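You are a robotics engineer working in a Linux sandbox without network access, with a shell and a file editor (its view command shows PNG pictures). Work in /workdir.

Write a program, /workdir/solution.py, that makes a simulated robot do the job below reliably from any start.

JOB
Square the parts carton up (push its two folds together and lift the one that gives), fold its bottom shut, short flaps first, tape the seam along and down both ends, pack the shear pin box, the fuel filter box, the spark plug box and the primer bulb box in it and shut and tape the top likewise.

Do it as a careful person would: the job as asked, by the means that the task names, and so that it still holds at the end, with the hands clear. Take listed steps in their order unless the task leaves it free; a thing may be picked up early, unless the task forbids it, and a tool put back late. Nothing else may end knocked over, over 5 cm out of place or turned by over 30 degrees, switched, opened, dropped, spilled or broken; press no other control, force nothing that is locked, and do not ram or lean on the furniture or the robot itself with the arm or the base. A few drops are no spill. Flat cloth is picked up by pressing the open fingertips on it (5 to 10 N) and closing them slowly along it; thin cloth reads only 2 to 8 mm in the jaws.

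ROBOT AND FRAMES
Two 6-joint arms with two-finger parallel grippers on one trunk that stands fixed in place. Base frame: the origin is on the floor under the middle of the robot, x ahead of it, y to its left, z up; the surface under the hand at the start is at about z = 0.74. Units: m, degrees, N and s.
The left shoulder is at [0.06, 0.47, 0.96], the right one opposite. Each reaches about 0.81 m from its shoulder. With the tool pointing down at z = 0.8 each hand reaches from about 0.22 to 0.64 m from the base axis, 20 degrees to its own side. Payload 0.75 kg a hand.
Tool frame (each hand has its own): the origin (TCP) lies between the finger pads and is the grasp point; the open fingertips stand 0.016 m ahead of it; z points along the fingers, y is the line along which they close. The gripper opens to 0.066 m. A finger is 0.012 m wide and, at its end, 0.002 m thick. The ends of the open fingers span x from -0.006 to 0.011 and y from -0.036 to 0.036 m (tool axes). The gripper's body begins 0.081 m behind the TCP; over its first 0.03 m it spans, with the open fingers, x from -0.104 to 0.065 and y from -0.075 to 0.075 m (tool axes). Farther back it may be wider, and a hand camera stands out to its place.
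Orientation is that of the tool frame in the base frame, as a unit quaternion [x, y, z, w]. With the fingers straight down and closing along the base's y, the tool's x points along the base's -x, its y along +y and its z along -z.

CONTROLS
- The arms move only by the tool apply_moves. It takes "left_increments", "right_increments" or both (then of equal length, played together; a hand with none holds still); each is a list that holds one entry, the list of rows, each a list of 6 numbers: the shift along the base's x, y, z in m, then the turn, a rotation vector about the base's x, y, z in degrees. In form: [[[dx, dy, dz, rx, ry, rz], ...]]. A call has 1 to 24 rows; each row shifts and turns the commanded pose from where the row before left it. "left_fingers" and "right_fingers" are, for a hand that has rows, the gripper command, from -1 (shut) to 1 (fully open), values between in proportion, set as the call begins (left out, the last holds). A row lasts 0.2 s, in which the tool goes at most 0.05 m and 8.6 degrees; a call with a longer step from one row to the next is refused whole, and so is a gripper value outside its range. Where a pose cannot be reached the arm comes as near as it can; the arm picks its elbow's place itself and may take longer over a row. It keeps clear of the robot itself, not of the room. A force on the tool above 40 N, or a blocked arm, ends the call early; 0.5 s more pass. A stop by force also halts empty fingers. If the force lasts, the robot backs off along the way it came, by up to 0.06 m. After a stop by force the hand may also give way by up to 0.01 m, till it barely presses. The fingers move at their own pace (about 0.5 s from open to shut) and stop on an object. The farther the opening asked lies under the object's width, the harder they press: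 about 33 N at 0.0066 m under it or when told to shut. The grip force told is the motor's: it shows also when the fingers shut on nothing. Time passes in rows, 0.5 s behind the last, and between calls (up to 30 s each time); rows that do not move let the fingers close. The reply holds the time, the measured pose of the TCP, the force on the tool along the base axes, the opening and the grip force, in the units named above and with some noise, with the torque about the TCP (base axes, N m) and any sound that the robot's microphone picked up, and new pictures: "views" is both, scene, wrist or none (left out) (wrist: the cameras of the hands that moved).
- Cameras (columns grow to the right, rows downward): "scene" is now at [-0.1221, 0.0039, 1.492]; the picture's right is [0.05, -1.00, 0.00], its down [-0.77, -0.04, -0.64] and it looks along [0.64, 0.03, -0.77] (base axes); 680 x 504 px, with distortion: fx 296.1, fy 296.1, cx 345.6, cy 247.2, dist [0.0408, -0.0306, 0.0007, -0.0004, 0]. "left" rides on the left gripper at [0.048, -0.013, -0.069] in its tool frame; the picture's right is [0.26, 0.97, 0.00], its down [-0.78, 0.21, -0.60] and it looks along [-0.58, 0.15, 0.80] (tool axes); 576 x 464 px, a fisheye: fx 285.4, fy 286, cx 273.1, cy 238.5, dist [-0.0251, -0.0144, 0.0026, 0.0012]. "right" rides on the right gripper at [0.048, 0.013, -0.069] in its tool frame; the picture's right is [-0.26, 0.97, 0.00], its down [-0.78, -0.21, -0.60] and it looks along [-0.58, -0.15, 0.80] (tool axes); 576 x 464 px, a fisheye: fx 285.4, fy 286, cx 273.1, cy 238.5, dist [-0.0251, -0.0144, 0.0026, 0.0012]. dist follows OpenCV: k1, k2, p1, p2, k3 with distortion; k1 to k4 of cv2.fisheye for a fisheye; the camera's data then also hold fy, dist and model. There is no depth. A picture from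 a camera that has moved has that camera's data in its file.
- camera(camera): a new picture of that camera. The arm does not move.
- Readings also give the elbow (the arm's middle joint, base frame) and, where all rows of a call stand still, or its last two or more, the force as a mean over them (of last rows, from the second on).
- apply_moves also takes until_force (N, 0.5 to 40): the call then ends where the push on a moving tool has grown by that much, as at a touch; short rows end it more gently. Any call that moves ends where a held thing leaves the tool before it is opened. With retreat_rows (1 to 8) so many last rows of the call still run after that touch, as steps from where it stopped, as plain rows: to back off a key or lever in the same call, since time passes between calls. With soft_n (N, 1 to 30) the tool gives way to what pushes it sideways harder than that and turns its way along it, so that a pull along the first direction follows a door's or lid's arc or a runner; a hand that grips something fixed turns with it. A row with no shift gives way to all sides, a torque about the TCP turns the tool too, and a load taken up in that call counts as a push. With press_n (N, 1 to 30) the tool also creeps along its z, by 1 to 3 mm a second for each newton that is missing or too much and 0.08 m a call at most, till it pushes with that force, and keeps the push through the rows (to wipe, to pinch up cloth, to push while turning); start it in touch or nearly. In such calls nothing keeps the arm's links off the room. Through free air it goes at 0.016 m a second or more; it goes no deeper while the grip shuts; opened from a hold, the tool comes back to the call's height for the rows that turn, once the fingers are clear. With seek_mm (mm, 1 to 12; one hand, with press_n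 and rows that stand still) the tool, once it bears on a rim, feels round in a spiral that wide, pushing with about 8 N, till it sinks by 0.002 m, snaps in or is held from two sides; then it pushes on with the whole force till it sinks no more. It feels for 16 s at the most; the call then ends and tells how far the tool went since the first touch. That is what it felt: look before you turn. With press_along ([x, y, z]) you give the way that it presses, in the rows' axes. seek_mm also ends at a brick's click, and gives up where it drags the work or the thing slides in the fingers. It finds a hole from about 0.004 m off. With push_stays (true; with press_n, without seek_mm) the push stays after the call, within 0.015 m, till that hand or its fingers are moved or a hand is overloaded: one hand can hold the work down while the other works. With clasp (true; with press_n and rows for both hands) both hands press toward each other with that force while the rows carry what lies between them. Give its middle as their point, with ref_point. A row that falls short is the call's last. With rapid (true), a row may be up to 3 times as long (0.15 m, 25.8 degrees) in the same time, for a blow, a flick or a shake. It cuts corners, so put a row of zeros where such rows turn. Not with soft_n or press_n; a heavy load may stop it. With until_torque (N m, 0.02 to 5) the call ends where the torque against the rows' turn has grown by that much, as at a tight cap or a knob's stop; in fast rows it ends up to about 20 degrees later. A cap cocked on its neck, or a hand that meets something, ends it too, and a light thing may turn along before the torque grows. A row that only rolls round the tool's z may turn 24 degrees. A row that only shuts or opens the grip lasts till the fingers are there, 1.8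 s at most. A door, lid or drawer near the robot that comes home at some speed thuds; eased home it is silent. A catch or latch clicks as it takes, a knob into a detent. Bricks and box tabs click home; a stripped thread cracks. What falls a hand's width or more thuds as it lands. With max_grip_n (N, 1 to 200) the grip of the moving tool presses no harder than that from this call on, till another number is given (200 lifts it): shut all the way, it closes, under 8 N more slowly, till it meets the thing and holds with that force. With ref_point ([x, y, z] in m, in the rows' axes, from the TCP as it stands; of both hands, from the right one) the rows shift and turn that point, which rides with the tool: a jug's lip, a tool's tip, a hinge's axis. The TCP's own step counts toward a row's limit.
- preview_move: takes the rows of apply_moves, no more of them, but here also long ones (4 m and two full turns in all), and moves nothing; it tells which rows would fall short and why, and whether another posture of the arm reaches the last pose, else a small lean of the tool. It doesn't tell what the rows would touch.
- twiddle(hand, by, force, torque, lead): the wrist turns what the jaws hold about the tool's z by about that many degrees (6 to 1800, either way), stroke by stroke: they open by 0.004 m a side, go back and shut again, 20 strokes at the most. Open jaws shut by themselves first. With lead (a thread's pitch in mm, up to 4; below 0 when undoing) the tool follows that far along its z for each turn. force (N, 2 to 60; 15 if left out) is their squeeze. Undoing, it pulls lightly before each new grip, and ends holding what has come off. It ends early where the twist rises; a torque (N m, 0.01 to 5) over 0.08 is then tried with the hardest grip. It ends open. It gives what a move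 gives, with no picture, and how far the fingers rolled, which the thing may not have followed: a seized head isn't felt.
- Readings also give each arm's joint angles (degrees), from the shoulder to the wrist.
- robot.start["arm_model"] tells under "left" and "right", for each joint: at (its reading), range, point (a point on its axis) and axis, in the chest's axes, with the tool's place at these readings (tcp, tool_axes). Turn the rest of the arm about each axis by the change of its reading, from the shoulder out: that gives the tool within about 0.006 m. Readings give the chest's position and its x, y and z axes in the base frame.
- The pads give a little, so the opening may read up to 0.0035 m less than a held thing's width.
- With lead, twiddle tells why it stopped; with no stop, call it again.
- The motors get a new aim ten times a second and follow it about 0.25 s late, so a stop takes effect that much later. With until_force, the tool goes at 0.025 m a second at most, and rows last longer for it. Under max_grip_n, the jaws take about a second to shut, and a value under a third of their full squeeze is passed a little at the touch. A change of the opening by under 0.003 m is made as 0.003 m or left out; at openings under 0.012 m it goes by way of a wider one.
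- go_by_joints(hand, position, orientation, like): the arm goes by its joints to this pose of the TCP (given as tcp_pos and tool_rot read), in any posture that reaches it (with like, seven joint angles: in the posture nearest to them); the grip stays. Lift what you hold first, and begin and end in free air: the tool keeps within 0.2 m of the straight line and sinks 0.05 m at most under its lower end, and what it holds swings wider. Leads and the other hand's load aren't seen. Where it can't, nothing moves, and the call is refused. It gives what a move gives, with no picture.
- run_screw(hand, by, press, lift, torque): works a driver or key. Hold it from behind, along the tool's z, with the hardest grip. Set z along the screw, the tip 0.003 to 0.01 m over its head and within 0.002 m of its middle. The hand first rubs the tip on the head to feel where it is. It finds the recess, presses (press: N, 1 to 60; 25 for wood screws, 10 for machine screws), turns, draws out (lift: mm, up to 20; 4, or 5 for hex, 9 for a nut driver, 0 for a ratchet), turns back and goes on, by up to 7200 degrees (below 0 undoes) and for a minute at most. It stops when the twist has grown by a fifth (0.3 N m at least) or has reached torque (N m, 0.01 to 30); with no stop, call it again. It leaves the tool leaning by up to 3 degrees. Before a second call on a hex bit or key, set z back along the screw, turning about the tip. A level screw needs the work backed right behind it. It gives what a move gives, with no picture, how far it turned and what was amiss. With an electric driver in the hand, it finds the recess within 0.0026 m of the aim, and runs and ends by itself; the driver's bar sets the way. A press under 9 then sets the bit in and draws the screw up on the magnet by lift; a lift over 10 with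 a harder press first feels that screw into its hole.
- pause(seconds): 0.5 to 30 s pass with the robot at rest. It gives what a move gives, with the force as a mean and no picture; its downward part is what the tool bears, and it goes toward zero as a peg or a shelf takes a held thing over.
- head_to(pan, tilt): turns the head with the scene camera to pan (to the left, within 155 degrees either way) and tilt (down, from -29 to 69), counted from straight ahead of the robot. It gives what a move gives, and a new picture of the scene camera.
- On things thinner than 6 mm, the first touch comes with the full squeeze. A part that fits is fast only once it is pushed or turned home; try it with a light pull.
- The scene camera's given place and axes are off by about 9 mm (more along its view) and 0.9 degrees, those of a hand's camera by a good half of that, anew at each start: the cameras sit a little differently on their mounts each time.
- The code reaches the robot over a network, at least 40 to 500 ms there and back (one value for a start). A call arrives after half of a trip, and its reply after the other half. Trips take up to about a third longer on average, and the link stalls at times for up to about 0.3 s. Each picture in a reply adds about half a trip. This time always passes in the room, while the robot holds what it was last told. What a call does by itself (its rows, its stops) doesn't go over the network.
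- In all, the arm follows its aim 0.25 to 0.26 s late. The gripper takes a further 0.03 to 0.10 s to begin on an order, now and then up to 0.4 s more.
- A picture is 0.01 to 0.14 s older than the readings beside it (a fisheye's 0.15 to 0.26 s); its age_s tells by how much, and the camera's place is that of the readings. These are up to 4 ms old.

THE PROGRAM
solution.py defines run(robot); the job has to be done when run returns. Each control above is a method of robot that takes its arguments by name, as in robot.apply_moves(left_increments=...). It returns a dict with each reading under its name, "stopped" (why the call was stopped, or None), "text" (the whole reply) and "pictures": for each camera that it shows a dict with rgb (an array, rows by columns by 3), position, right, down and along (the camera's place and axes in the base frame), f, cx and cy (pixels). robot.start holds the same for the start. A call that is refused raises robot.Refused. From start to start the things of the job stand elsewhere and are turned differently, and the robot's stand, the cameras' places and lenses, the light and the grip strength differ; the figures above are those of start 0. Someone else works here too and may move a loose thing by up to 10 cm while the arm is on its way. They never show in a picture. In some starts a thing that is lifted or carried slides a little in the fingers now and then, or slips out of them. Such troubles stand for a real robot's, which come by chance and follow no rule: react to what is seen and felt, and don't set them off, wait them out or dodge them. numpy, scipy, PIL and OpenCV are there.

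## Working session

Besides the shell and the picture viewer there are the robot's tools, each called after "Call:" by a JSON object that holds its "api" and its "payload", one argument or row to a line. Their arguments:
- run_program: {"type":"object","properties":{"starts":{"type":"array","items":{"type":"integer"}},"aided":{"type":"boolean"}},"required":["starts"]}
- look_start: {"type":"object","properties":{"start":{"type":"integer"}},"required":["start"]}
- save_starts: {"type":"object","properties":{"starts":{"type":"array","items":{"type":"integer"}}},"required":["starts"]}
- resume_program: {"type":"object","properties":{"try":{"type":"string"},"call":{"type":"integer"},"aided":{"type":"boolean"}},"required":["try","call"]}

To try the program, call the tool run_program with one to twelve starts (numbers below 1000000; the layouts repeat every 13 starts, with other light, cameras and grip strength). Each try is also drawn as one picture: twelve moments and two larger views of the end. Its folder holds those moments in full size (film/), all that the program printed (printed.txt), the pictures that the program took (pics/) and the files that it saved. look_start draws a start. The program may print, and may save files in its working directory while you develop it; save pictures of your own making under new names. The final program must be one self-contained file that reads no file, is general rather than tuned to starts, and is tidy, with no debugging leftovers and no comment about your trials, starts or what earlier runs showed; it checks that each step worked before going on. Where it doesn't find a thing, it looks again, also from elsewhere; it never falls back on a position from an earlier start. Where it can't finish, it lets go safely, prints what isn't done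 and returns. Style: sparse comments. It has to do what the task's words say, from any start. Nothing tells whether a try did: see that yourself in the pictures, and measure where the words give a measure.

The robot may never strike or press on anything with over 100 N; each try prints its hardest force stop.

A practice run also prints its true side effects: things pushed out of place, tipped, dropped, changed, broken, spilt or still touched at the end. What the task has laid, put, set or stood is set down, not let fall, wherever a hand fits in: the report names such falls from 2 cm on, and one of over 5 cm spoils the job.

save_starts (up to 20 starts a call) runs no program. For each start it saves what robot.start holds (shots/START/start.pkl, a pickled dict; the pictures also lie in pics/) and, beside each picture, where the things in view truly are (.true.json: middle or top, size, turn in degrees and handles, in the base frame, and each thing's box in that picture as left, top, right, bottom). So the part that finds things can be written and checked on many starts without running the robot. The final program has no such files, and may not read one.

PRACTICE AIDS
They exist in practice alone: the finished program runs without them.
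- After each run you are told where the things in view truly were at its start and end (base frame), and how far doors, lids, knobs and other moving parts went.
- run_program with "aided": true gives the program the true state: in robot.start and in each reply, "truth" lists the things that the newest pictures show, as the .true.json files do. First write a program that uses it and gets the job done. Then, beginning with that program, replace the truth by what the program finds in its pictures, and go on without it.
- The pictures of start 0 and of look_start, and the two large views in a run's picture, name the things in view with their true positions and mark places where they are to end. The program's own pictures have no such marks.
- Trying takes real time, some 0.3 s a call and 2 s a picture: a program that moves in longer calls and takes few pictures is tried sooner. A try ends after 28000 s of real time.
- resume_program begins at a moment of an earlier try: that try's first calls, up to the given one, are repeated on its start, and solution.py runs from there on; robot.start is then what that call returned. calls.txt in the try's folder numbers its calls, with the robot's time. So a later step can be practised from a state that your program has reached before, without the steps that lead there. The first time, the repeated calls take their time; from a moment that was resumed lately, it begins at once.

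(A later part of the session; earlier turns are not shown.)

```bash
cd /workdir; cat dev/job.py; cat dev/drive.py; cat dev/x1.py; cat cfg.sh rep.sh
```

```text
from plan import *

# ---------------------------------------------------------------- the job


class Job(Motions):
    """The steps in their order, each looked at before and after, and tried again where it has not worked."""
    plan = gun_place = last_seen = None

    def steps(self):
        return [('finding the things', self.get_ready),
                *((f'laying the {name} aside', self.park, name) for name in BOXES),
                ('laying the tape gun ready', lambda: self.bring_gun(self.plan.rest, .018, 6)),
                ('drawing the flat carton up', self.line_up),
                ('squaring the carton', self.open_up),
                ('standing the carton up', self.stand_up),
                ('making the carton stay square', self.true_up),
                ('folding the short bottom flaps', self.shut_short),
                ('turning the carton for taping', self.turn_round),
                ('shutting and taping the bottom', self.seal),
                ('turning the carton over', lambda: self.carry(self.plan.pack)),
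                ('spreading the top flaps', self.spread),
                *((f'packing the {name}', self.pack, name) for name in BOXES),
                ('moving the carton for taping', lambda: self.carry(self.plan.seal)),
                ('folding the short top flaps', self.shut_short),
                ('shutting and taping the top', self.seal),
                ('putting the tape gun back', lambda: self.bring_gun(self.gun_place, .028, 14)),
                ('taking the hands away', self.go_home, *HANDS)]

    def persist(self, act, done, tries=3, hands=HANDS):
        for _ in range(tries):
            trouble = 'it does not come out right'
            try:
                act()
            except Failed as failure:
                trouble = str(failure)
                self.withdraw(*hands)
            if done():
                return
            print('not yet:', trouble)
        raise Failed(trouble)

    def ensure(self, done, act, tries=3):
        if not done():
            self.persist(act, done, tries)

    def rise(self, h):
        """Straight up out of whatever the hand is in; then the controller's aim is taken up anew."""
        arm = self.arm[h]
        for _ in range(3):
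            p, R = self.goal(h)
            up = p + np.clip(self.scene.z + .3 + .1 * (h == 'right' and self.scene.handled == 'tape gun') - p[2], .02, .2) * Z
            try:
                if margin(inverse(h, up, R, arm.q)) > 0:
                    self.move(h, up)
                else:
                    self.play(self.between({h: arm.q}, {h: arm.q - vec(0, 18, 0, 0, 0, 0)}))
                return self.anchor(h, arm.q)
            except Failed:
                pass

    def withdraw(self, *hands):
        """After a mishap: get clear, and put back what is still held."""
        self.call('pause', seconds=1.5)
        with suppress(Stopped):
            self.play({h: [self.joints(h)] for h in hands}, hold=3)
        for h in hands[::-1]:
            put_back = self.put_back.get(h)
            if put_back and self.width(h) > .012:
                try:
                    put_back()
                    continue
                except Failed:
                    pass
            self.holds_nothing(h)
            with suppress(Stopped):
                self.let_go(h, to=opening(self.width(h) + .03))
            self.rise(h)
        self.scene.handled = None

    def pick_box(self, hand, name, box, R):
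        inhand = self.take_box(hand, name, box, R)

        def put_back():
            self.rise(hand)
            self.lay_box(hand, name, inhand, self.scene.boxes[name])

        self.put_back[hand] = put_back
        return inhand

    def lay_box(self, hand, name, inhand, to):
        p, R = self.holding(inhand, to)
        self.travel({hand: (p + HOVER * Z, R)}, hold=0)
        self.put_box(hand, name, self.see_held(hand, name, inhand), to, .05)

    def search(self, find, what, near, views=None, hands=HANDS):
        """Look for a thing where it is expected, then from other sides, then all over the table."""
        def look_at(target, dip=50):
            views = self.watch(target, hands, dip)
            return find(views) if views else None

        found = views and find(views) or look_at(near) or look_at(near, 70)
        for x, y in product((.38, .58), (-.35, 0, .35)):
            if not found:
                glimpse = look_at(vec(x, y, self.scene.z))
                found = glimpse and look_at(glimpse.c)
        self.expect(found, f'the {what} is not found')
        return found

    def see_box(self, name, views=None):
        was = self.scene.boxes.get(name)
        near = was.c if was else vec(.45, 0, self.scene.z)
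        self.scene.boxes[name] = self.search(lambda views: self.scene.find_box(name, views), name, near, views, self.facing(near))
        return self.scene.boxes[name]

    def see_held(self, hand, name, inhand):
        view, = self.look(hand)
        p, R = view.tool
        seen = self.scene.find_held(name, view, Block(p + R @ inhand.c, R @ inhand.R, inhand.half))
        if not seen:
            return inhand
        return Block(inhand.c + ((seen.c - p) @ R - inhand.c) * (1, 0, .5), R.T @ seen.R, inhand.half)

    def facing(self, point):
        return [h for h in HANDS if SIDE[h] * point[1] > -.15]

    def see_gun(self, views=None):
        near = self.scene.gun or self.plan and self.plan.rest
        self.scene.gun = self.search(self.scene.find_gun, 'tape gun', near.c if near else vec(.45, -.35, self.scene.z),
                                     views, ['right'])
        return self.scene.gun

    def gun_is_there(self):
        gun = self.scene.gun
        seen = self.scene.fit_gun(self.scene.sights(self.look('right'), gun.c + gun.R @ GRIP, .2, 'gun'), (*gun.c[:2], gun.yaw))
        return seen and seen.near(gun, .008, 4)

    def see_carton(self, *free, hands=HANDS):
        """The carton as it should be now, or else as it was when last seen."""
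        def find(views):
            carton, share = self.scene.fit_carton(views, self.scene.carton, *free)
            for guess in (carton, self.last_seen):
                if share < .93:
                    carton, share = max((carton, share), self.scene.fit_carton(views, guess, *free), key=lambda f: f[1])
            self.views = views
            return carton if share > .88 else None

        self.scene.carton = self.last_seen = self.search(find, 'carton', self.scene.carton.c, None, hands)
        return self.scene.carton

    def carton_at(self, place, *free, within=.015, angle=6):
        carton = self.see_carton(*free)
        return norm(carton.c[:2] - place[:2]) < within and abs(wrap(carton.yaw - place[2])) < angle

    def is_taped(self):
        self.carton_is(left=90, right=90)
        carton = self.see_carton()
        a, lid = carton.R[:, 0], carton.top + .004 * Z
        for out in (a, -a):
            self.views += self.face(lid + LONG * out - .03 * Z, out)
        ends = [self.scene.tape_on(self.views, lid + LONG * out - .014 * Z, -Z, out, .02).mean() for out in (a, -a)]
        return min(ends) > .7 and self.scene.tape_on(self.views, lid - .09 * a, a, Z, .18).mean() > .9

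    def get_ready(self):
        views = survey(self)
        self.take_stock(views, *calibrate(views))

    def take_stock(self, views, calibration, points):
        for h, (offset, mount) in zip(HANDS, calibration):
            arm = self.arm[h]
            arm.offset, arm.mount, arm.q = offset, mount, arm.q + offset
        scene = self.scene = Scene(views, points)
        scene.carton = self.search(scene.find_flat, 'flat carton', vec(.4, 0, scene.z), views)
        scene.z, self.last_seen = scene.carton.table, scene.carton
        self.gun_place = self.see_gun(views)
        for name in BOXES:
            self.see_box(name, views)
        self.plan = Plan(scene)

    def box_below(self, hand, name):
        was, seen = self.scene.boxes[name], self.scene.find_box(name, self.look(hand))
        self.expect(seen, f'the {name} has been moved')
        alike = [b for b in seen.quarters() if (b.half[0] > b.half[1]) == (was.half[0] > was.half[1])]
        self.scene.boxes[name] = max(alike, key=lambda b: b.R[:, 0] @ was.R[:, 0])
        return self.scene.boxes[name]

    def packing_grip(self, name, carton):
        hand, box = self.plan.packer[name], self.scene.boxes[name]
        to, R = slot(carton, hand, name, box.half)
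        return best(self.scene, Motions.take_box, [(0, (hand, name, b, b.R @ to.R.T @ R)) for b in (box, box.turned(180))], .5)

    def park(self, name):
        """Lay a box where it is out of the way and can be taken as it is to lie in the carton."""
        def parked():
            box = self.see_box(name)
            return self.plan.parking(self.scene, name, box.c[None])[0] > -.006 and self.packing_grip(name, self.plan.open_carton)

        def shift():
            hand, _, box, R, to = self.plan.shift(self.scene, name)
            self.lay_box(hand, name, self.pick_box(hand, name, box, R), to)

        self.ensure(parked, shift, 5)

    def bring_gun(self, to, *within):
        self.ensure(lambda: self.see_gun().near(to, *within), lambda: self.drag_gun(*next_drag(self.scene, to)), 6)

    def line_up(self):
        x, y, yaw = self.plan.flat

        def stroke():
            flat = self.scene.carton
            twist = np.clip(wrap(yaw - flat.yaw), -60, 60)
            ways = [(0, (HANDS, x, y, flat.yaw + twist)), (1, (HANDS, x, y, flat.yaw))]
            ways += [(2, ([h], (x + flat.x) / 2, (y + flat.y) / 2, flat.yaw)) for h in HANDS]
            chosen = best(self.scene, Motions.slide, ways)
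            self.expect(chosen, 'the flat carton is out of reach')
            self.slide(*chosen)

        self.ensure(lambda: self.carton_at(self.plan.flat), stroke, 8)

    def open_up(self):
        def square():
            if self.scene.carton.alpha < 10:
                self.line_up()
            self.square()

        self.persist(square, lambda: self.see_carton('alpha').alpha > 35)

    def stand_up(self):
        self.persist(lambda: self.stand(*self.plan.fold[:2]), lambda: self.see_carton('alpha').stance == 'standing')

    def true_up(self):
        self.persist(lambda: self.shear(*self.plan.fold), lambda: self.see_carton('alpha').alpha > 82)
        self.carton_is(alpha=90)

    def shut_short(self):
        self.persist(self.fold_short, lambda: self.see_carton('short', 'left', 'right').short > 50)

    def turn_round(self):
        self.persist(lambda: self.turn_by_flap(*self.plan.seal), lambda: self.carton_at(self.plan.seal, 'left', 'right'))

    def seal(self):
        def lay_down():
            self.rise('right')
            self.lay_gun(self.plan.rest)

        def take_gun():
            self.see_gun()
            self.take_gun()
            self.put_back['right'] = lay_down

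        def shut_and_tape():
            self.fold_long()
            self.see_carton(hands=['right'])
            self.persist(take_gun, lambda: len(self.held['right']), hands=['right'])
            self.tape()
            self.lay_gun(self.plan.rest)
            self.leave_lid()

        self.persist(shut_and_tape, self.is_taped)

    def carry(self, place):
        self.persist(lambda: self.clasp(*place, flip=self.scene.carton.stance == 'standing'),
                     lambda: self.carton_at(place, 'left', 'right') and self.scene.carton.stance == 'sitting')

    def spread(self):
        self.persist(self.splay, lambda: max(self.see_carton('left', 'right').left, self.scene.carton.right) < -25)

    def pack(self, name):
        hand = self.plan.packer[name]

        def put_in():
            carton = self.scene.carton
            self.see_box(name)
            if not self.packing_grip(name, carton):
                self.park(name)
            inhand = self.pick_box(*self.packing_grip(name, carton))
            to = slot(carton, hand, name, inhand.half)[0]
            self.shift(hand, .04 * Z, hold=0)
            self.travel({hand: over_slot(carton, to, *self.holding(inhand, to))})
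            self.put_box(hand, name, self.see_held(hand, name, inhand), to, headroom(carton, to))

        def is_in():
            to, R = slot(self.scene.carton, hand, name, self.scene.boxes[name].half)
            self.travel({hand: over_slot(self.scene.carton, to, *self.grasp(to, R))}, fingers={hand: 1})
            views = self.look(hand)
            self.see_carton('left', 'right')
            return self.scene.is_packed(name, views, to)

        self.persist(put_in, is_in)
        del self.scene.boxes[name]
"""dev driver: CFG file decides where to resume; checkpoints after each step"""
import glob,traceback,sys
from dbg import *
import job,plan,work,see,unfold
from job import *
STRICT.clear()
def f3(c): return f"{c.stance[:3]} ({c.x*1e3:.0f},{c.y*1e3:.0f},{c.yaw:.1f}) a{c.alpha:.0f} s{c.short:.0f} l{c.left:.0f} r{c.right:.0f}"
job.print=lambda *a: log('   >',*a)
_fc=Scene.fit_carton
BOT=[None]; VERB=[0]
def fit_carton(self,views,guess,*free):
    c,s=_fc(self,views,guess,*free); b=BOT[0]; T=b.api.truth
    g=lambda *ns:'/'.join(f"{T[n]['now']:.0f}" if n in T else '?' for n in ns); e='top' if c.stance=='sitting' else 'bottom'
    log(f'   [{b.api.n}] fit {f3(c)} d({(c.x-guess.x)*1e3:.0f},{(c.y-guess.y)*1e3:.0f},{c.yaw-guess.yaw:.1f}) q{s:.2f} | a{g("left wall")} s{g(f"left {e} flap",f"right {e} flap")} l{g(f"front {e} flap",f"back {e} flap")}') if VERB[0] or 'short' in free or s<.92 or np.hypot(c.x-guess.x,c.y-guess.y)>.008 or abs(c.yaw-guess.yaw)>3 else 0
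    pickle.dump((views,guess,free,c,dict(T)),open(f'fit{b.api.n:04d}.pkl','wb'))
    return c,s
Scene.fit_carton=fit_carton
_it=Job.is_taped
def tabs(scene,views,c):
    a=c.R[:,0]; lid=c.top+.004*Z
    s=lambda f:''.join('#' if k else '.' for k in f)
    return ' '.join([s(scene.tape_on(views,lid+LONG*o-.002*Z,-Z,o,.07)[::2]) for o in (a,-a)]+[f'{scene.tape_on(views,lid-.09*a,a,Z,.18).mean():.2f}'])
def is_taped(self):
    from PIL import Image
    r=_it(self); c=self.scene.carton; pickle.dump((self.views,c,self.scene),open(f'walls{self.api.n}.pkl','wb'))
    log(f'   [{self.api.n}] taped',r,tabs(self.scene,self.views,c),''.join(w[0] for l in self.heard for w in l[7:].split(', ')))
    Image.fromarray(unfold.unfold(self.views,c)).save(f'walls{self.api.n}.png'); return r
Job.is_taped=is_taped
_sh=Job.see_held
def see_held(self,h,name,inhand):
    look=self.look; got=[]
    self.look=lambda *a: got.extend(look(*a)) or got
    try:
        r=_sh(self,h,name,inhand); d=(r.c-inhand.c)*1e3; w=turn_of(r.R@inhand.R.T)[1]
        if r is inhand or norm(d)>3.5 or abs(w)>4: log(f'   [{self.api.n}] held',name[:5],'unseen' if r is inhand else (d.round(),round(w)))
        return r
    finally: del self.look; pickle.dump((got,name,inhand,self.scene),open(f'held{self.api.n}.pkl','wb'))
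Job.see_held=see_held
_ip=Scene.is_packed
def is_packed(self,name,views,box):
    from PIL import Image
    b=BOT[0]; r=_ip(self,name,views,box); pickle.dump((name,views,box,self),open(f'in{b.api.n}.pkl','wb')); Image.fromarray(views[0].rgb).save(f'in{b.api.n}.png')
    t=b.api.truth.get(name); c=b.api.truth.get('inside')
    if t and c:
        d=(np.array(t['centre'])-np.array(c['top']))@self.carton.R-(box.c-self.carton.c)@self.carton.R
        log(f'   [{b.api.n}] in',name[:5],r,(d[:2]*1e3).round(),round((t['centre'][2]-.74-box.half[2])*1e3),round(wrap(t['yaw']-box.yaw,180)),t.get('tilt',''))
    return r
Scene.is_packed=is_packed
def run(robot):
    cfg=json.load(open('/workdir/dev/cfg.json')); b=BOT[0]=Job(Spy(robot)); first=0
    S=int(os.getcwd().split('start')[-1].split('_')[0])
    try: go(b,cfg,S)
    except Exception as e:
        log('FAILED',WHAT[0],'|',e,'|',' < '.join(f'{t.name}:{t.lineno}' for t in traceback.extract_tb(e.__traceback__)[::-1][:6])); shot(b,'fail'); brief(b,'at')
WHAT=['']
def go(b,cfg,S):
    first=0
    if cfg.get('pre'): exec(cfg['pre'],{**globals(),'b':b,'S':S})
    if cfg.get('cal'):
        d='/workdir/runs/009_start0' if S==0 else f'/workdir/runs/052_start{S}'
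        b.arm,b.api.n,b.api.truth,_=pickle.load(open(d+'/ck_cal.pkl','rb'))
        from data import load
        v,T,cal,pts=load(S)
        for h in HANDS: b.arm[h].q=b.arm[h].q-b.arm[h].offset
        b.take_stock(v,cal,pts); first=1; save(b,1)
    elif cfg.get('run'):
        first=cfg['step']; st,b.api.n,b.api.truth=pickle.load(open(f"/workdir/runs/{cfg['run']}_start{S}/ck{cfg.get('ck',first):02d}.pkl",'rb'))
        b.__dict__.update(st)
        if cfg.get('replan'): exec(cfg['replan'])
    for i,(what,act,*args) in enumerate(b.steps()):
        if i<first: continue
        if i>=cfg.get('stop',99): break
        WHAT[0]=what; act(*args)
        save(b,i+1,what)
        if cfg.get('snap',1) and i>0 and (i>=6 or cfg.get('snap')==2): shot(b,f'{i:02d}')
def shot(b,tag):
    from PIL import Image
    Image.fromarray(b.api.camera(camera='scene')['pictures']['scene']['rgb']).save(f's{b.api.n:04d}_{tag}_scene.png')
def save(b,i,what=''):
    b.call('pause',seconds=.5)
    pickle.dump(({k:v for k,v in b.__dict__.items() if k not in('api','reply','views','put_back')},b.api.n,b.api.truth),open(f'ck{i:02d}.pkl','wb'))
    open('ck.txt','a').write(f"{i}:{b.api.n} "); log(f"ck{i} {b.api.n}") if i in (1,5,7,10,13,15,19,22,24) or VERB[0] else 0
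    if i==1:
        P=b.plan; f=lambda p:f'({p[0]:.3f},{p[1]:.3f},{p[2]:.0f})'
        log('   flat',f(P.flat),'fold',f(P.fold),'seal',f(P.seal),'pack',f(P.pack),''.join(h[0] for h in P.packer.values()),'rest',((P.rest.c-b.gun_place.c)[:2]*100).round().astype(int),round(P.rest.yaw),{k:round(float(v),1) for k,v in P.strain.items() if v>.3})
def once(b):
    p=Job.persist; Job.persist=lambda s,a,d,tries=3,hands=HANDS:p(s,a,d,1 if hands is HANDS else tries,hands)
def trace_tape(b,cams=('left','right')):
    """log every play while the gun is held"""
    import inspect
    from PIL import Image
    play=Robot.play
    def p(self,tracks,*a,**k):
        n0=len(self.heard); play(self,tracks,*a,**k)
        if self is b and any(f.function.startswith('tape') for f in inspect.stack()[1:6]):
            c=b.scene.carton; grip=GUN_GRIP; top=c.top+.002*Z
            o=[]
            for P,R in (b.pose('right'),b.goal('right')):
                r=(P+R@((ROLLER-GRIP)@grip)-top)@c.R; u=(R@grip.T)[:,0]@c.R
                o.append(f"s{r[0]*1e3:.0f} m{r[1]*1e3:.0f} z{r[2]*1e3:.0f} p{np.degrees(np.arctan2(u[2],-u[0])):.0f}")
            l=(b.spot('left',TIP)-top)@c.R
            if 'right' in tracks or VERB[0]: log(f"   [{b.api.n}] {o[0]} | {o[1]} F{np.round(b.reply['right_force']@c.R).astype(int)} w{b.width('right')*1e3:.1f} {' '.join(x[7:] for x in self.heard[n0:])}")
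            if cams and 'right' in tracks and abs(int(o[0].split()[0][1:]))<135 and int(o[0].split()[2][1:])<-25:
                vs=b.look(*cams); pickle.dump((vs,c),open(f'tp{b.api.n:04d}.pkl','wb'))
                for v in vs: Image.fromarray(v.rgb).save(f'tp{b.api.n:04d}_{v.hand}.png')
    Job.play=p
def film(b,name,first=0):
    """a scene picture and the carton's true pose after every play within a motion"""
    import inspect
    play=Robot.play; n=[0]
    def p(self,tracks,*a,**k):
        play(self,tracks,*a,**k)
        if self is b and any(f.function==name for f in inspect.stack(0)[1:6]):
            n[0]+=1
            if n[0]>first:
                shot(b,name); T=b.api.fresh; w=next((T[k] for k in T if k.endswith('wall')),{}); i=T.get('inside',{})
                log(f"   [{b.api.n}]",i.get('top'),i.get('yaw'),np.round(w.get('axis',0),2),*[f"{k[0]}{k.split()[1][0]}{T[k]['now']:.0f}" for k in T if k.endswith('flap') and abs(T[k]['now'])>3],*[f"{h[0]} e{((b.pose(h)[0]-b.goal(h)[0])*1e3).round().astype(int)} w{b.width(h)*1e3:.1f}" for h in tracks])
    Job.play=p

import inspect
def trace(b):
    play=Robot.play
    def p(self,tracks,*a,**k):
        n0=len(self.heard); play(self,tracks,*a,**k)
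        if self is b and 'right' in tracks and any(f.function=='roll' for f in inspect.stack(0)[1:6]):
            c=b.scene.carton; top=c.top+.002*Z; o=[]
            for P,R in (b.goal('right'),b.pose('right')):
                r=(P+R@((ROLLER-GRIP)@GUN_GRIP)-top)@c.R; u=(R@GUN_GRIP.T)[:,0]@c.R
                o.append(f"s{r[0]*1e3:.0f} z{r[2]*1e3:.0f} p{wrap(np.degrees(np.arctan2(u[2],-u[0]))+90)-90:.0f}")
            log(f"[{b.api.n}] {o[0]} | {o[1]} m{r[1]*1e3:.0f} F{np.round(b.reply['right_force']@c.R).astype(int)} T{(b.reply['right_wrist_torque']@c.R)[1]:.2f} w{b.width('right')*1e3:.1f} {' '.join(x[7:] for x in self.heard[n0:])}")
    Job.play=p
trace(b)
def seal(s):
    if not len(s.held['right']):
        s.fold_long(); s.see_carton(hands=['right']); s.see_gun(); s.take_gun(); save(s,90); log('ck90',s.api.n)
    s.tape(); s.lay_gun(s.plan.rest); s.leave_lid(); s.is_taped()
Job.seal=seal
#!/bin/bash
# cfg.sh cal [stop] | cfg.sh RUN STEP [stop] | cfg.sh new [snap]
if [ "$1" = cal ]; then echo "{\"cal\":1,\"stop\":${2:-99}}"; elif [ "$1" = new ]; then echo "{\"snap\":${2:-1}}"; else echo "{\"run\":\"$1\",\"step\":$2,\"stop\":${3:-99}}"; fi > /workdir/dev/cfg.json
#!/bin/bash
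# logs of the newest run (all its starts)
cd /workdir; N=$(ls runs | tail -1 | cut -c1-3); for d in $(ls -d runs/${1:-$N}_* | sort -V); do echo "== $d"; cut -c1-${2:-170} $d/out.txt; done
```

```bash
cd /workdir; cat dev/plan.py; cat dev/t27.py; cat dev/dry2.py
```

```text
from copy import copy
from work import *

# ---------------------------------------------------------------- planning


class Rehearsal(Motions):
    """Goes through motions without the robot, noting where they pass and how they strain the arms."""

    def __init__(self, scene):
        self.scene, self.arm, self.held = copy(scene), {h: Arm(h) for h in HANDS}, {h: GUN[:0] for h in HANDS}
        self.scene.boxes = dict(scene.boxes)
        self.passed, self.strain, self.put_back = [], {}, {}
        for h in HANDS:
            self.arm[h].q = HOME

    def note(self, what, strain):
        self.strain[what] = max(self.strain.get(what, 0), strain)

    def cost(self):
        return sum(s * s for s in self.strain.values())

    def low(self, height):
        balls = np.concatenate(self.passed)
        return balls[balls[:, 2] - balls[:, 3] < self.scene.z + height]

    def passes(self, balls):
        self.passed.append(balls)
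        self.note('leaflet', short_of(.025, gaps(self.scene.leaflet, balls).min()))
        for block in self.scene.loose():
            self.note('things', short_of(.006, gaps(block, balls).min()) / 2)
        self.note('platform', short_of(.02, gaps(PLATFORM, balls).min()))

    def carton_is(self, **changes):
        super().carton_is(**changes)
        carton = self.scene.carton
        panels = carton.panels()
        points = np.concatenate([panels, (panels + np.roll(panels, 1, 1)) / 2]).reshape(-1, 3)
        self.passes(np.c_[points, np.zeros(len(points))])
        self.note('edge', short_of(.03, self.scene.inland(carton.c) - .055))

    def play(self, tracks, *_, **__):
        for h, track in tracks.items():
            arm, q = self.arm[h], np.array(track)[:, :6]
            bodies = np.array([self.body(h, stop) for stop in q])
            self.passes(bodies.reshape(-1, 4))
            self.note('table', short_of(.006, gaps(self.scene.table, bodies[:, -len(GRIPPER) - 4:]).min()))
            self.note('limits', short_of(8, min(map(margin, q))))
            self.note('stretch', short_of(24, q[:, 2].min() - BEND))
            self.note('wrist', max(np.abs(np.diff(q[:, 3], prepend=arm.q[3])).max() - 40, 0) / 20)
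            if arm.load[0]:
                torque = max(weight_torques(h, s)[1] + arm.load[0] * norm((forward(h, s)[0] - shoulder(h))[:2]) for s in q)
                self.note('load', max(torque - 10.3, 0))
                self.note('wrist', 2 * short_of(18, np.abs(q[:, 4]).min()))
            arm.q = q[-1]

    def travel(self, poses, **_):
        for h, to in poses.items():
            self.arm[h].q = self.angles(h, to)
        self.play({h: [self.arm[h].q] for h in poses})

    def anchor(self, hand, q):
        self.arm[hand].q = q

    def trace(self, paths, *_):
        return super().trace(paths, .05, 15)

    def pose(self, hand):
        return self.goal(hand)

    def width(self, hand):
        return 0

    def expect(self, *_):
        pass

    def settle(self, *_, **__):
        pass


def rehearse(scene, act, *args):
    trial = Rehearsal(scene)
    try:
        act(trial, *args)
    except Failed:
        trial.note('reach', 30)
    return trial


def best(scene, act, options, least=100):
    """Of (price, arguments) the arguments that are cheapest, counting the strain of acting on them."""
    chosen = None
    for price, args in sorted(options, key=lambda option: option[0]):
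        if price >= least:
            break
        cost = price + rehearse(scene, act, *args).cost()
        if cost < least:
            least, chosen = cost, args
    return chosen


def places(x, y, yaw, *spans, price=0, more=()):
    """Places round a preferred one, priced by their distance from it."""
    shifts = np.array(list(product(*(range(-n, n + 1) for n in spans))))
    return [(price + .012 * k @ k, (*vec(x, y, yaw) + k * (.015, .02, 8), *more)) for k in shifts]


def apart(points, most=8):
    """The first few of some points that lie apart from each other."""
    for _ in range(most):
        if len(points):
            yield points[0]
            points = points[norm(points - points[0]) > .04]


def setting_up(trial, x, y, yaw, upright):
    trial.carton_is(stance='lying', alpha=0, x=x, y=y, yaw=yaw)
    trial.square()
    trial.stand(*upright[:2])


def folding(trial, x, y, yaw, seal):
    trial.carton_is(stance='standing', alpha=38, x=x, y=y, yaw=yaw)
    trial.shear(x, y, yaw)
    trial.fold_short()
    trial.turn_by_flap(*seal)


def sealing(trial, x, y, yaw):
    for stance in ('sitting', 'standing'):
        trial.carton_is(stance=stance, alpha=90, x=x, y=y, yaw=yaw)
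        if stance == 'sitting':
            trial.clasp(x, y, yaw)
            trial.fold_short()
        trial.fold_long()
        trial.holds_gun()
        trial.tape()
        trial.holds_nothing('right')


def lifting(trial, gun):
    trial.scene.gun = gun
    trial.take_gun()
    trial.lay_gun(gun)


def next_drag(scene, to):
    """The longest stroke that drags the gun toward a place."""
    gun = scene.gun
    ways = [(2 * (1 - t) + tilt / 200 + abs(skew) / 20,
             (replace(gun.turned(t * wrap(to.yaw - gun.yaw)), c=gun.c + t * (to.c - gun.c)), aim(skew, tilt)))
            for t in (1, .75, .5, .25) for tilt in range(0, 61, 10) for skew in (0, -8, 8)]
    chosen = best(scene, Motions.drag_gun, ways, 5)
    if not chosen:
        raise Failed('the tape gun is out of reach')
    return chosen


def shifting(trial, hand, name, box, R, to):
    trial.put_box(hand, name, trial.take_box(hand, name, box, R), to, .05)


# where each box goes: along the seam, away from the hand that packs it, height of its bottom, and the tool's tilt
SLOTS = {'shear pin box': (-.026, .028, .008, 10), 'fuel filter box': (.022, -.024, .008, 0),
         'spark plug box': (.015, -.018, .044, 0), 'primer bulb box': (-.027, -.037, .008, 0)}


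def slot(carton, hand, name, half):
    """The box as it lies in the carton, and the tool's orientation for setting it there."""
    along, away, bottom, tilt = SLOTS[name]
    a, m = carton.R[:, 0], -SIDE[hand] * carton.R[:, 1]
    box = Block(vec(carton.x, carton.y, carton.table + bottom + half[2]) + along * a + away * m, rot(Z, heading(m)), half)
    lean = -np.sign(along) * np.clip((abs(along) - .016) / .0014, 0, 9)
    return box, rot(carton.R[:, 1], lean) @ aim(heading(m), tilt)


def headroom(carton, box):
    return carton.top[2] + .014 - box.c[2] + box.half[2]


def over_slot(carton, box, p, R):
    """From the pose that sets a box in the carton, the pose clear of the flaps where the hand waits."""
    return p + (headroom(carton, box) + .07) * Z, rot(R[:, 1], -20) @ R


def packing(trial, x, y, yaw, packer):
    trial.carton_is(stance='sitting', alpha=90, x=x, y=y, yaw=yaw)
    trial.splay()
    for name, hand in packer.items():
        box, R = slot(trial.scene.carton, hand, name, vec(*BOXES[name][1]) / 2)
        p = trial.grasp(box, R)[0]
        trial.travel({hand: over_slot(trial.scene.carton, box, p, R)})
        trial.follow({hand: [(p + headroom(trial.scene.carton, box) * Z, R), (p, R)]})


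class Plan:
    """Where on the table each part of the job is done, and where the gun and the boxes wait meanwhile."""

    def __init__(self, scene):
        self.bare = copy(scene)
        self.bare.boxes, self.bare.gun = {}, None
        self.seal = self.choose(sealing, places(.41, -.09, -14, 3, 6, 3))
        self.fold = self.choose(folding, places(.39, 0, -90, 3, 6, 2, more=[self.seal]))[:3]
        self.flat = self.choose(setting_up, places(.435, -.03, -90, 4, 6, 4, more=[self.fold]))[:3]
        rows = ('shear pin box', 'primer bulb box'), ('fuel filter box', 'spark plug box')
        nearer = [HANDS[int(sum(scene.boxes[name].c[1] for name in row) < 0)] for row in rows]
        for hands in (nearer, ['left'] * 2, ['right'] * 2):
            self.packer = {name: hand for row, hand in zip(rows, hands) for name in row}
            self.pack = self.choose(packing, places(.385, 0, 0, 3, 6, 3, more=[self.packer]))[:3]
            self.sweep(scene)
            trial = copy(scene)
            trial.boxes = {}
            for name in BOXES:
                spots = self.spots(trial, name, scene.boxes[name].c)
                if len(spots):
                    trial.boxes[name] = Block(spots[0], np.eye(3), scene.boxes[name].half)
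            if len(trial.boxes) == len(BOXES):
                return
        raise Failed('there is no room to lay the boxes aside')

    def choose(self, act, options):
        chosen = best(self.bare, act, options)
        if not chosen:
            raise Failed(f'no place on the table does for the {act.__name__}')
        return chosen

    def sweep(self, scene):
        flat, gun, trial = scene.carton, scene.gun, Rehearsal(self.bare)
        for t in np.linspace(0, 1, 13):
            trial.carton_is(x=flat.x + t * (self.flat[0] - flat.x), y=flat.y + t * (self.flat[1] - flat.y),
                            yaw=flat.yaw + t * wrap(self.flat[2] - flat.yaw))
        setting_up(trial, *self.flat, self.fold)
        folding(trial, *self.fold, self.seal)
        trial.clasp(*self.pack, flip=True)
        trial.splay()
        trial.clasp(*self.seal)
        sealing(trial, *self.seal)
        low, options = trial.low(.08), []
        for dx, dy, aside in product(np.arange(-.3, .1, .02), np.arange(-.2, .11, .02), (30, 40, 55)):
            c = gun.c + vec(dx, dy, 0)
            self.bare.gun = rest = Block(c, rot(Z, heading(c - shoulder('right')) - aside), gun.half)
            if scene.inland(c + np.array([ROLL, GRIP + .04 * X]) @ rest.R.T).min() > .025:
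                crowded = short_of(.015, min(gaps(part, low).min() for part in self.bare.loose()))
                options.append((3 * np.hypot(dx, dy) + aside / 200 + 2 * crowded ** 2, (rest,)))
        self.bare.gun = None
        self.rest, = self.choose(lifting, options)
        trial.scene.gun = gun
        for to in (self.rest, gun):
            while not trial.scene.gun.near(to, .01, 5):
                trial.drag_gun(*next_drag(trial.scene, to))
        lifting(trial, self.rest)
        self.swept, self.strain = trial.low(.046), trial.strain
        self.open_carton = Carton('sitting', scene.z, *self.pack, left=-50, right=-50)

    def spots(self, scene, name, near):
        """Where a box may wait, the near and roomy places first."""
        points = scene.level(.015)[::4, ::4].reshape(-1, 3)
        points = points[norm(points - shoulder(self.packer[name])) < .65]
        room = self.parking(scene, name, points)
        return points[room > 0][np.argsort((norm(points - near) - 10 * np.minimum(room, .025))[room > 0])]

    def parking(self, scene, name, points):
        """How much room a box has at each point, to wait there till it is packed; under zero is too little."""
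        away = norm((points - shoulder(self.packer[name]))[:, :2])
        room = [(norm(points[:, None, :2] - self.swept[:, :2]) - self.swept[:, 3]).min(1) - .055,
                scene.inland(points) - .04, PLATFORM.distance(points) - .085, .575 - away, away - .23, .74 - np.abs(points[:, 1]),
                self.open_carton.bounds().distance(points) - .11, scene.leaflet.distance(points) - .085,
                (scene.leaflet.c - points) @ scene.leaflet.R[:, 0] + .08]
        room += [2 * (block.distance(points) - .065) for block in scene.loose(name)]
        return np.min(room, 0)

    def shift(self, scene, name):
        """How to move a box to a place to wait, or with the other hand to where its packer reaches it."""
        box, packer = scene.boxes[name], self.packer[name]
        grips = [(tilt / 200 + abs(lean) / 25 + .5 * (b.half[1] > b.half[0]), b, rot(b.R[:, 0], lean) @ aim(b.yaw, tilt))
                 for b in box.quarters() if b.half[1] < .028 for tilt in range(0, 61, 15) for lean in (0, -15, 15)]
        points = scene.level(.015)[::6, ::6].reshape(-1, 3)
        room = [block.distance(points) for block in (scene.leaflet, *scene.loose())] + [np.abs(scene.off_flat(points))]
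        points = points[(np.min(room, 0) > .05) & (scene.inland(points) > .04) & (points[:, 0] > .3)]
        between = points[np.argsort(np.max([norm(points - shoulder(h)) for h in HANDS], 0))]
        for hand, spots in ((packer, self.spots(scene, name, box.c)), (HANDS[packer == 'left'], between)):
            costs = [price + rehearse(scene, Motions.take_box, hand, name, b, R).cost() for price, b, R in grips]
            ways = [(costs[i] + .05 * k + abs(twist) / 100,
                     (hand, name, *grips[i][1:], scene.resting(*p[:2], heading(p - shoulder(hand)) + twist, grips[i][1].half)))
                    for i in np.argsort(costs)[:5] for k, p in enumerate(apart(spots)) for twist in (0, -40, 40)]
            chosen = best(scene, shifting, ways, 3)
            if chosen:
                return chosen
        raise Failed(f'the {name} is out of reach')
import sys,pickle,glob
from drive import *
def prof(scene,views,start,along,normal,length):
    across = np.array([-.047, 0, .047])[:, None] + np.r_[-.008:.009:.002]
    points = start + np.arange(0, length, .002)[:, None, None] * along + across.reshape(-1, 1) * np.cross(along, normal)
    out=[]
    for v in views:
        f=unit(v.p - points.mean((0,1))) @ normal
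        rgb, clear = scene.sample(v, points)
        L=np.log(cv2.blur(rgb,(1,3))+8.)
        red=np.where(clear,L@(1,-1,0),np.nan); l,m,r=red.reshape(-1,*across.shape).mean(2).T
        out.append((f,m-np.fmax(l,r),m-(l+r)/2))
    return out
for f in sorted(glob.glob('../runs/0[678]*/walls*.pkl')):
    try: views,c,scene=pickle.load(open(f,'rb'))
    except Exception as e: continue
    a=c.R[:,0]; lid=c.top+.004*Z; print(f[8:])
    for nm,args in (('far',(lid+LONG*a,-Z,a,.08)),('near',(lid-LONG*a,-Z,-a,.08)),('lid',(lid-.11*a,a,Z,.22))):
        for fc,d,d2 in prof(scene,views,*args):
            if fc>.3: print('  ',nm,f'{fc:.2f}',' '.join('--' if np.isnan(x) else f'{x*100:.0f}' for x in (d[::3] if nm!='lid' else d[::6])))
"""offline pass through the job with perfect perception"""
import sys,traceback
from data import *
import job
from job import *
job.print=lambda *a: builtins.print('   >',*a)
NOISE=0; rng=np.random.default_rng(0)
class Dry(Job):
    def __init__(s,scene):
        s.scene=scene; s.arm={h:Arm(h) for h in HANDS}; s.held={h:GUN[:0] for h in HANDS}; s.heard=[]; s.put_back={}; s.worst=(0,''); s.n=0
        for h in HANDS: s.arm[h].q=HOME
    def play(s,tracks,*a,**k):
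        import inspect
        if inspect.stack()[1].function=='travel':
            c=s.crowding(tracks)
            if c>s.worst[0]: s.worst=(round(c,1),inspect.stack()[2].function)
        for h,t in tracks.items(): s.arm[h].q=np.array(t[-1][:6]); assert margin(s.arm[h].q)>0,(h,s.arm[h].q)
        s.n+=1
    def anchor(s,h,q): s.arm[h].q=q
    def pose(s,h): return s.goal(h)
    def joints(s,h): return s.arm[h].q
    def width(s,h): return 0.03
    def settle(s,*a,**k): pass
    def expect(s,ok,why):
        if not ok and not any(w in why for w in('missed','jams','not take')): raise Failed(why)
    def look(s,*h): return h
    def box_below(s,h,name): return s.scene.boxes[name]
    def gun_is_there(s): return True
    def see_box(s,name,views=None):
        if views is None: assert s.watch(s.scene.boxes[name].c,s.facing(s.scene.boxes[name].c))
        return s.scene.boxes[name]
    def see_gun(s,views=None): assert s.watch(s.scene.gun.c,['right']); return s.scene.gun
    def see_carton(s,*free,hands=HANDS):
        assert len(s.watch(s.scene.carton.c,hands))==len(hands); c=s.scene.carton; k=NOISE*(len(hands)==2)
        s.scene.carton=replace(c,x=c.x+k*.005*rng.normal(),y=c.y+k*.005*rng.normal(),yaw=c.yaw+k*2.5*rng.normal(),alpha=c.alpha+k*3*rng.normal()*('alpha' in free))
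        return s.scene.carton
    def see_held(s,h,name,inhand): return inhand
    def call(s,*a,**k): pass
    def withdraw(s,*h): raise
    def is_taped(s): return True
    def put_box(s,h,name,inhand,box,above):
        if above<.09: builtins.print('     ',h,name,'to',box.c[:2].round(2),round(box.yaw))
        super().put_box(h,name,inhand,box,above)
    def slide(s,*a): builtins.print('      slide',a[0],np.round(a[1:],2)); super().slide(*a)
    def drag_gun(s,to,R): builtins.print('      drag',round(np.degrees(np.arccos(-R[2,2]))),round(heading(R[:,1]))-90,to.c[:2].round(2),round(to.yaw)); super().drag_gun(to,R)
Scene.is_packed=lambda *a:True
from copy import deepcopy
from collections import Counter
for S in map(int,sys.argv[1:]):
  sc0=pickle.load(open(f'../tmp/scene{S}.pkl','rb')); t=time.time(); builtins.print('layout',S); f=f'../tmp/plan{S}.pkl'; fails=Counter(); pr=builtins.print
  for it in range(1+int(os.environ.get('MC',0))):
    sc=deepcopy(sc0); b=Dry(sc); NOISE=it>0; what='plan'
    if it: builtins.print=lambda *a:0
    try:
        if os.path.exists(f) and (it or not os.environ.get('NEW')): b.plan=pickle.load(open(f,'rb'))
        else:
            b.plan=P=Plan(sc); pickle.dump(b.plan,open(f,'wb')); g=lambda p:f'({p[0]:.3f},{p[1]:.3f},{p[2]:.0f})'
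            builtins.print('   flat',g(P.flat),'fold',g(P.fold),'seal',g(P.seal),'pack',g(P.pack),''.join(h[0] for h in P.packer.values()),'rest',((P.rest.c-sc.gun.c)[:2]*100).round().astype(int),round(P.rest.yaw),{k:round(float(v),1) for k,v in P.strain.items() if v>.3})
        b.gun_place=sc.gun; steps=b.steps()[1:]
        if it: sc.boxes=dict(parked); steps=steps[4:]
        for what,act,*args in steps:
            if 'gun ready' in what: parked=dict(sc.boxes)
            b.worst=(0,''); act(*args)
            if b.worst[0]>4.5: fails['crowd '+what+' '+b.worst[1]]+=1
    except Exception as e:
        fails['FAILED '+what+' | '+str(e).split('[')[0]+' | '+' < '.join(f'{t.name}:{t.lineno}' for t in traceback.extract_tb(e.__traceback__)[::-1][:5])]+=1
        if not it: break
  builtins.print=pr
  for k,v in fails.items(): pr('  ',v,k)
  pr(f'   {time.time()-t:.0f}s')
```

```bash
cd /workdir; ./rep.sh 082 150; cat dev/ed.py; cat dev/dbg.py | head -70; cat runs/082_start1/printed.txt | tail -30
```

```text
== runs/082_start1
[321] s116 z-46 p-100 | s116 z-44 p-100 m-1 F[ 9  6 -4] T-0.37 w21.7 
[322] s112 z-46 p-100 | s114 z-45 p-100 m-1 F[11  5 -2] T-0.39 w21.7 
[323] s108 z-46 p-100 | s111 z-46 p-101 m-3 F[10  3 -4] T-0.34 w21.7 
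[324] s105 z-46 p-100 | s110 z-46 p-101 m-3 F[10  5 -3] T-0.67 w22.0 rip
[325] s93 z22 p-100 | s93 z25 p-100 m1 F[-3 -2 -8] T0.08 w21.7 rip
[326] s93 z12 p-100 | s87 z8 p-99 m-3 F[6 5 4] T0.26 w21.7 rip
[327] s93 z8 p-100 | s88 z8 p-100 m-1 F[10  7 10] T0.26 w21.7 
[328] s35 z8 p-90 | s28 z8 p-89 m-2 F[ 0  0 -1] T-0.02 w21.7 rip
[329] s35 z8 p-90 | s29 z8 p-90 m-2 F[-1  2  2] T0.43 w21.7 
[331] s-20 z8 p-90 | s-27 z8 p-89 m-2 F[5 4 5] T0.27 w21.7 rip, rip
[332] s-75 z8 p-90 | s-82 z8 p-89 m-3 F[5 4 6] T0.45 w21.7 rip, rip
[334] s-78 z5 p-150 | s-80 z3 p-149 m-1 F[0 2 2] T-0.28 w22.0 rip rip, rip
[335] s-121 z-15 p-150 | s-122 z-7 p-150 m2 F[-2  0 -3] T0.41 w21.7 
[336] s-116 z-15 p-150 | s-113 z-8 p-150 m0 F[-1  1 -5] T0.71 w21.7 
[337] s-111 z-15 p-150 | s-111 z-9 p-150 m0 F[-7  7 -4] T0.54 w22.0 
[338] s-107 z-15 p-150 | s-109 z-11 p-150 m1 F[-5  4 -5] T0.87 w22.0 
[339] s-103 z-15 p-150 | s-105 z-10 p-150 m1 F[-4  2 -6] T0.60 w22.4 rip
[340] s-98 z-37 p-150 | s-99 z-32 p-149 m2 F[-4  1 -3] T0.91 w23.1 rip
[341] s-93 z-63 p-150 | s-99 z-60 p-149 m4 F[-8  4 -3] T0.97 w23.4 
[342] s-95 z-63 p-138 | s-96 z-55 p-139 m4 F[-6 -1 -4] T0.62 w23.4 
[343] s-95 z-63 p-132 | s-100 z-54 p-132 m5 F[-9  1 -4] T0.71 w23.4 
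[344] s-95 z-63 p-126 | s-104 z-52 p-126 m8 F[-9  0  0] T0.89 w23.4 
[345] s-95 z-63 p-120 | s-106 z-49 p-120 m11 F[-8 -2 -1] T0.93 w23.4 
[346] s-95 z-63 p-114 | s-106 z-45 p-114 m14 F[-9  0  1] T0.84 w23.8 
  !! call 348 heard: snap
[348] s-139 z35 p-115 | s-138 z36 p-115 m-1 F[  0  -1 -10] T0.09 w23.8 snap
   [368] taped False ######............ ################## 1.00 s
ck13 369
def sub(f,a,b,n=1):
    s=open(f).read(); assert s.count(a)>=1,(f,a); open(f,'w').write(s.replace(a,b) if n==0 else s.replace(a,b,n))
def cut(f,a,b,new):
    s=open(f).read(); i=s.index(a); j=s.index(b,i+1) if b else len(s); open(f,'w').write(s[:i]+new+s[j:])
import builtins,pickle,json,os,time
from core import *
import core
np.set_printoptions(precision=4, suppress=True, linewidth=170)
def log(*a):
    with open('out.txt','a') as f: builtins.print(*a,file=f)
STRICT=[1]
class Spy:
    def __init__(s,robot):
        s.robot=robot; s.start=robot.start; s.n=0; s.truth={}; s.fresh={}; s.note(robot.start)
    def note(s,r):
        if r.get('truth'):
            s.fresh={t['name'].replace('parts carton','').strip() or 'carton':t for t in r['truth']}; s.truth.update(s.fresh)
    def __getattr__(s,name):
        def f(**k):
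            r=getattr(s.robot,name)(**k); s.n+=1; s.note(r)
            ex=[l for l in r['text'].split('\n') if not l.startswith(('t:','left_','right_','chest','head','left joints','right joints','pictures','stops so far'))]
            ex=[l for l in ex if not l.startswith('heard: rip') or 'snap' in l]
            if name!='camera' and (r['stopped'] or ex): log(f'  !! call {s.n}',(' | '.join(ex) or r['stopped']).replace('out of reach, approached as far as the arm can','OOR').replace('(the readings are from after the stop); the commanded pose is now the measured one','')[:150])
            if r['stopped'] and STRICT and 'until_force' not in k: raise SystemExit('stopped')
            return r
        return f
def show(b,tag='',hands=HANDS):
    o=f"[{b.api.n}] {tag} t={b.reply['t']}"
    for h in hands:
        p,R=b.pose(h); c,Rc=b.goal(h)
        o+=f"\n   {h[0]} p={p.round(3)} e={((p-c)*1e3).round(1)} er={turn_of(R@Rc.T).round(1)} F={np.round(b.reply[h+'_force']).astype(int)} w={b.width(h)} q={b.joints(h).round().astype(int)}"
    log(o)
def snap(b,tag='',cams=('scene',)):
    from PIL import Image
    T={}
    for c in cams:
        r=b.api.camera(camera=c); T.update(b.api.fresh)
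        Image.fromarray(r['pictures'][c]['rgb']).save(f's{b.api.n:04d}_{tag}_{c}.png')
    short=lambda n:''.join(w[0] for w in n.split())
    log(f'   [{b.api.n}] {tag}',' '.join(f"{short(n)}={t['now']:.0f}" for n,t in sorted(T.items()) if 'now' in t and round(t['now'])!=0),*[f"| {n} {t.get('centre',t.get('top'))} y{t.get('yaw')} t{t.get('tilt','')}" for n,t in T.items() if n in SHOWN])
    return T
def checkpoint(b,name,state=None):
    b.call('pause',seconds=.5)
    pickle.dump((b.arm,b.api.n,b.api.truth,state),open(f'ck_{name}.pkl','wb')); log(f'CHECKPOINT {name} call {b.api.n}')
def restore(robot,run,name):
    import glob
    b=Robot(Spy(robot)); b.arm,b.api.n,b.api.truth,state=pickle.load(open(glob.glob(f'/workdir/runs/{run}*/ck_{name}.pkl')[0],'rb'))
    return b,state
def jgo(b,h,p,R,**k):
    q=inverse(h,p,R); assert margin(q)>0,(h,p,q); b.swing({h:q},**k)
def brief(b,tag,hands=HANDS):
    log(f"[{b.api.n}] {tag} "+' | '.join(f"{h[0]} {(b.pose(h)[0]*1e3).round().astype(int)} e{((b.pose(h)[0]-b.goal(h)[0])*1e3).round().astype(int)} F{np.round(b.reply[h+'_force']).astype(int)} w{b.width(h)*1e3:.0f}" for h in hands))
SHOWN=['inside']
def gunpose(T,r,hd,phi):
    d=rot(Z,hd)[:,0]; u=cosd(phi)*d+sind(phi)*Z; w=np.cross(Z,d); G=np.column_stack([u,np.cross(w,u),w])
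    return r+G@T[0],G@T[1]
OFF=vec(.0055,-.005,.0045); TABLE=.7445
def ctruth(b,tag='c',cams=('scene',)):
    """centre, long axis a, tube axis n (toward bottom), alpha; from the newest truth"""
    T=snap(b,tag,cams); g=lambda n,k='centre': np.array(T[n][k])
    n=np.array(next(T[w+' wall']['axis'] for w in('left','back','right') if w+' wall' in T)); n=unit(n)
    al=next((T[w+' wall']['now'] if w!='back' else 180-T[w+' wall']['now']) for w in('left','back','right') if w+' wall' in T)
    P={}
    for w,off in(('left',.044),('right',.044),('back',.048),('front',.048)):
        for e,s in(('bottom',1),('top',-1)):
            if f'{w} {e} flap' in T: P[w]=g(f'{w} {e} flap','pivot')-s*off*n
        if w+' wall' in T: P[w]=g(w+' wall')
    if 'left' in P and 'right' in P: c=(P['left']+P['right'])/2; a=unit(P['right']-P['left'])
    else:
        c=(P['front']+P['back'])/2; a=unit(P['right']-c) if 'right' in P else unit(c-P['left'])
    log('      carton',(c*1e3).round().astype(int),'a',a.round(2),'n',n.round(2),'al',al)
    return c+OFF,a,n,al
```

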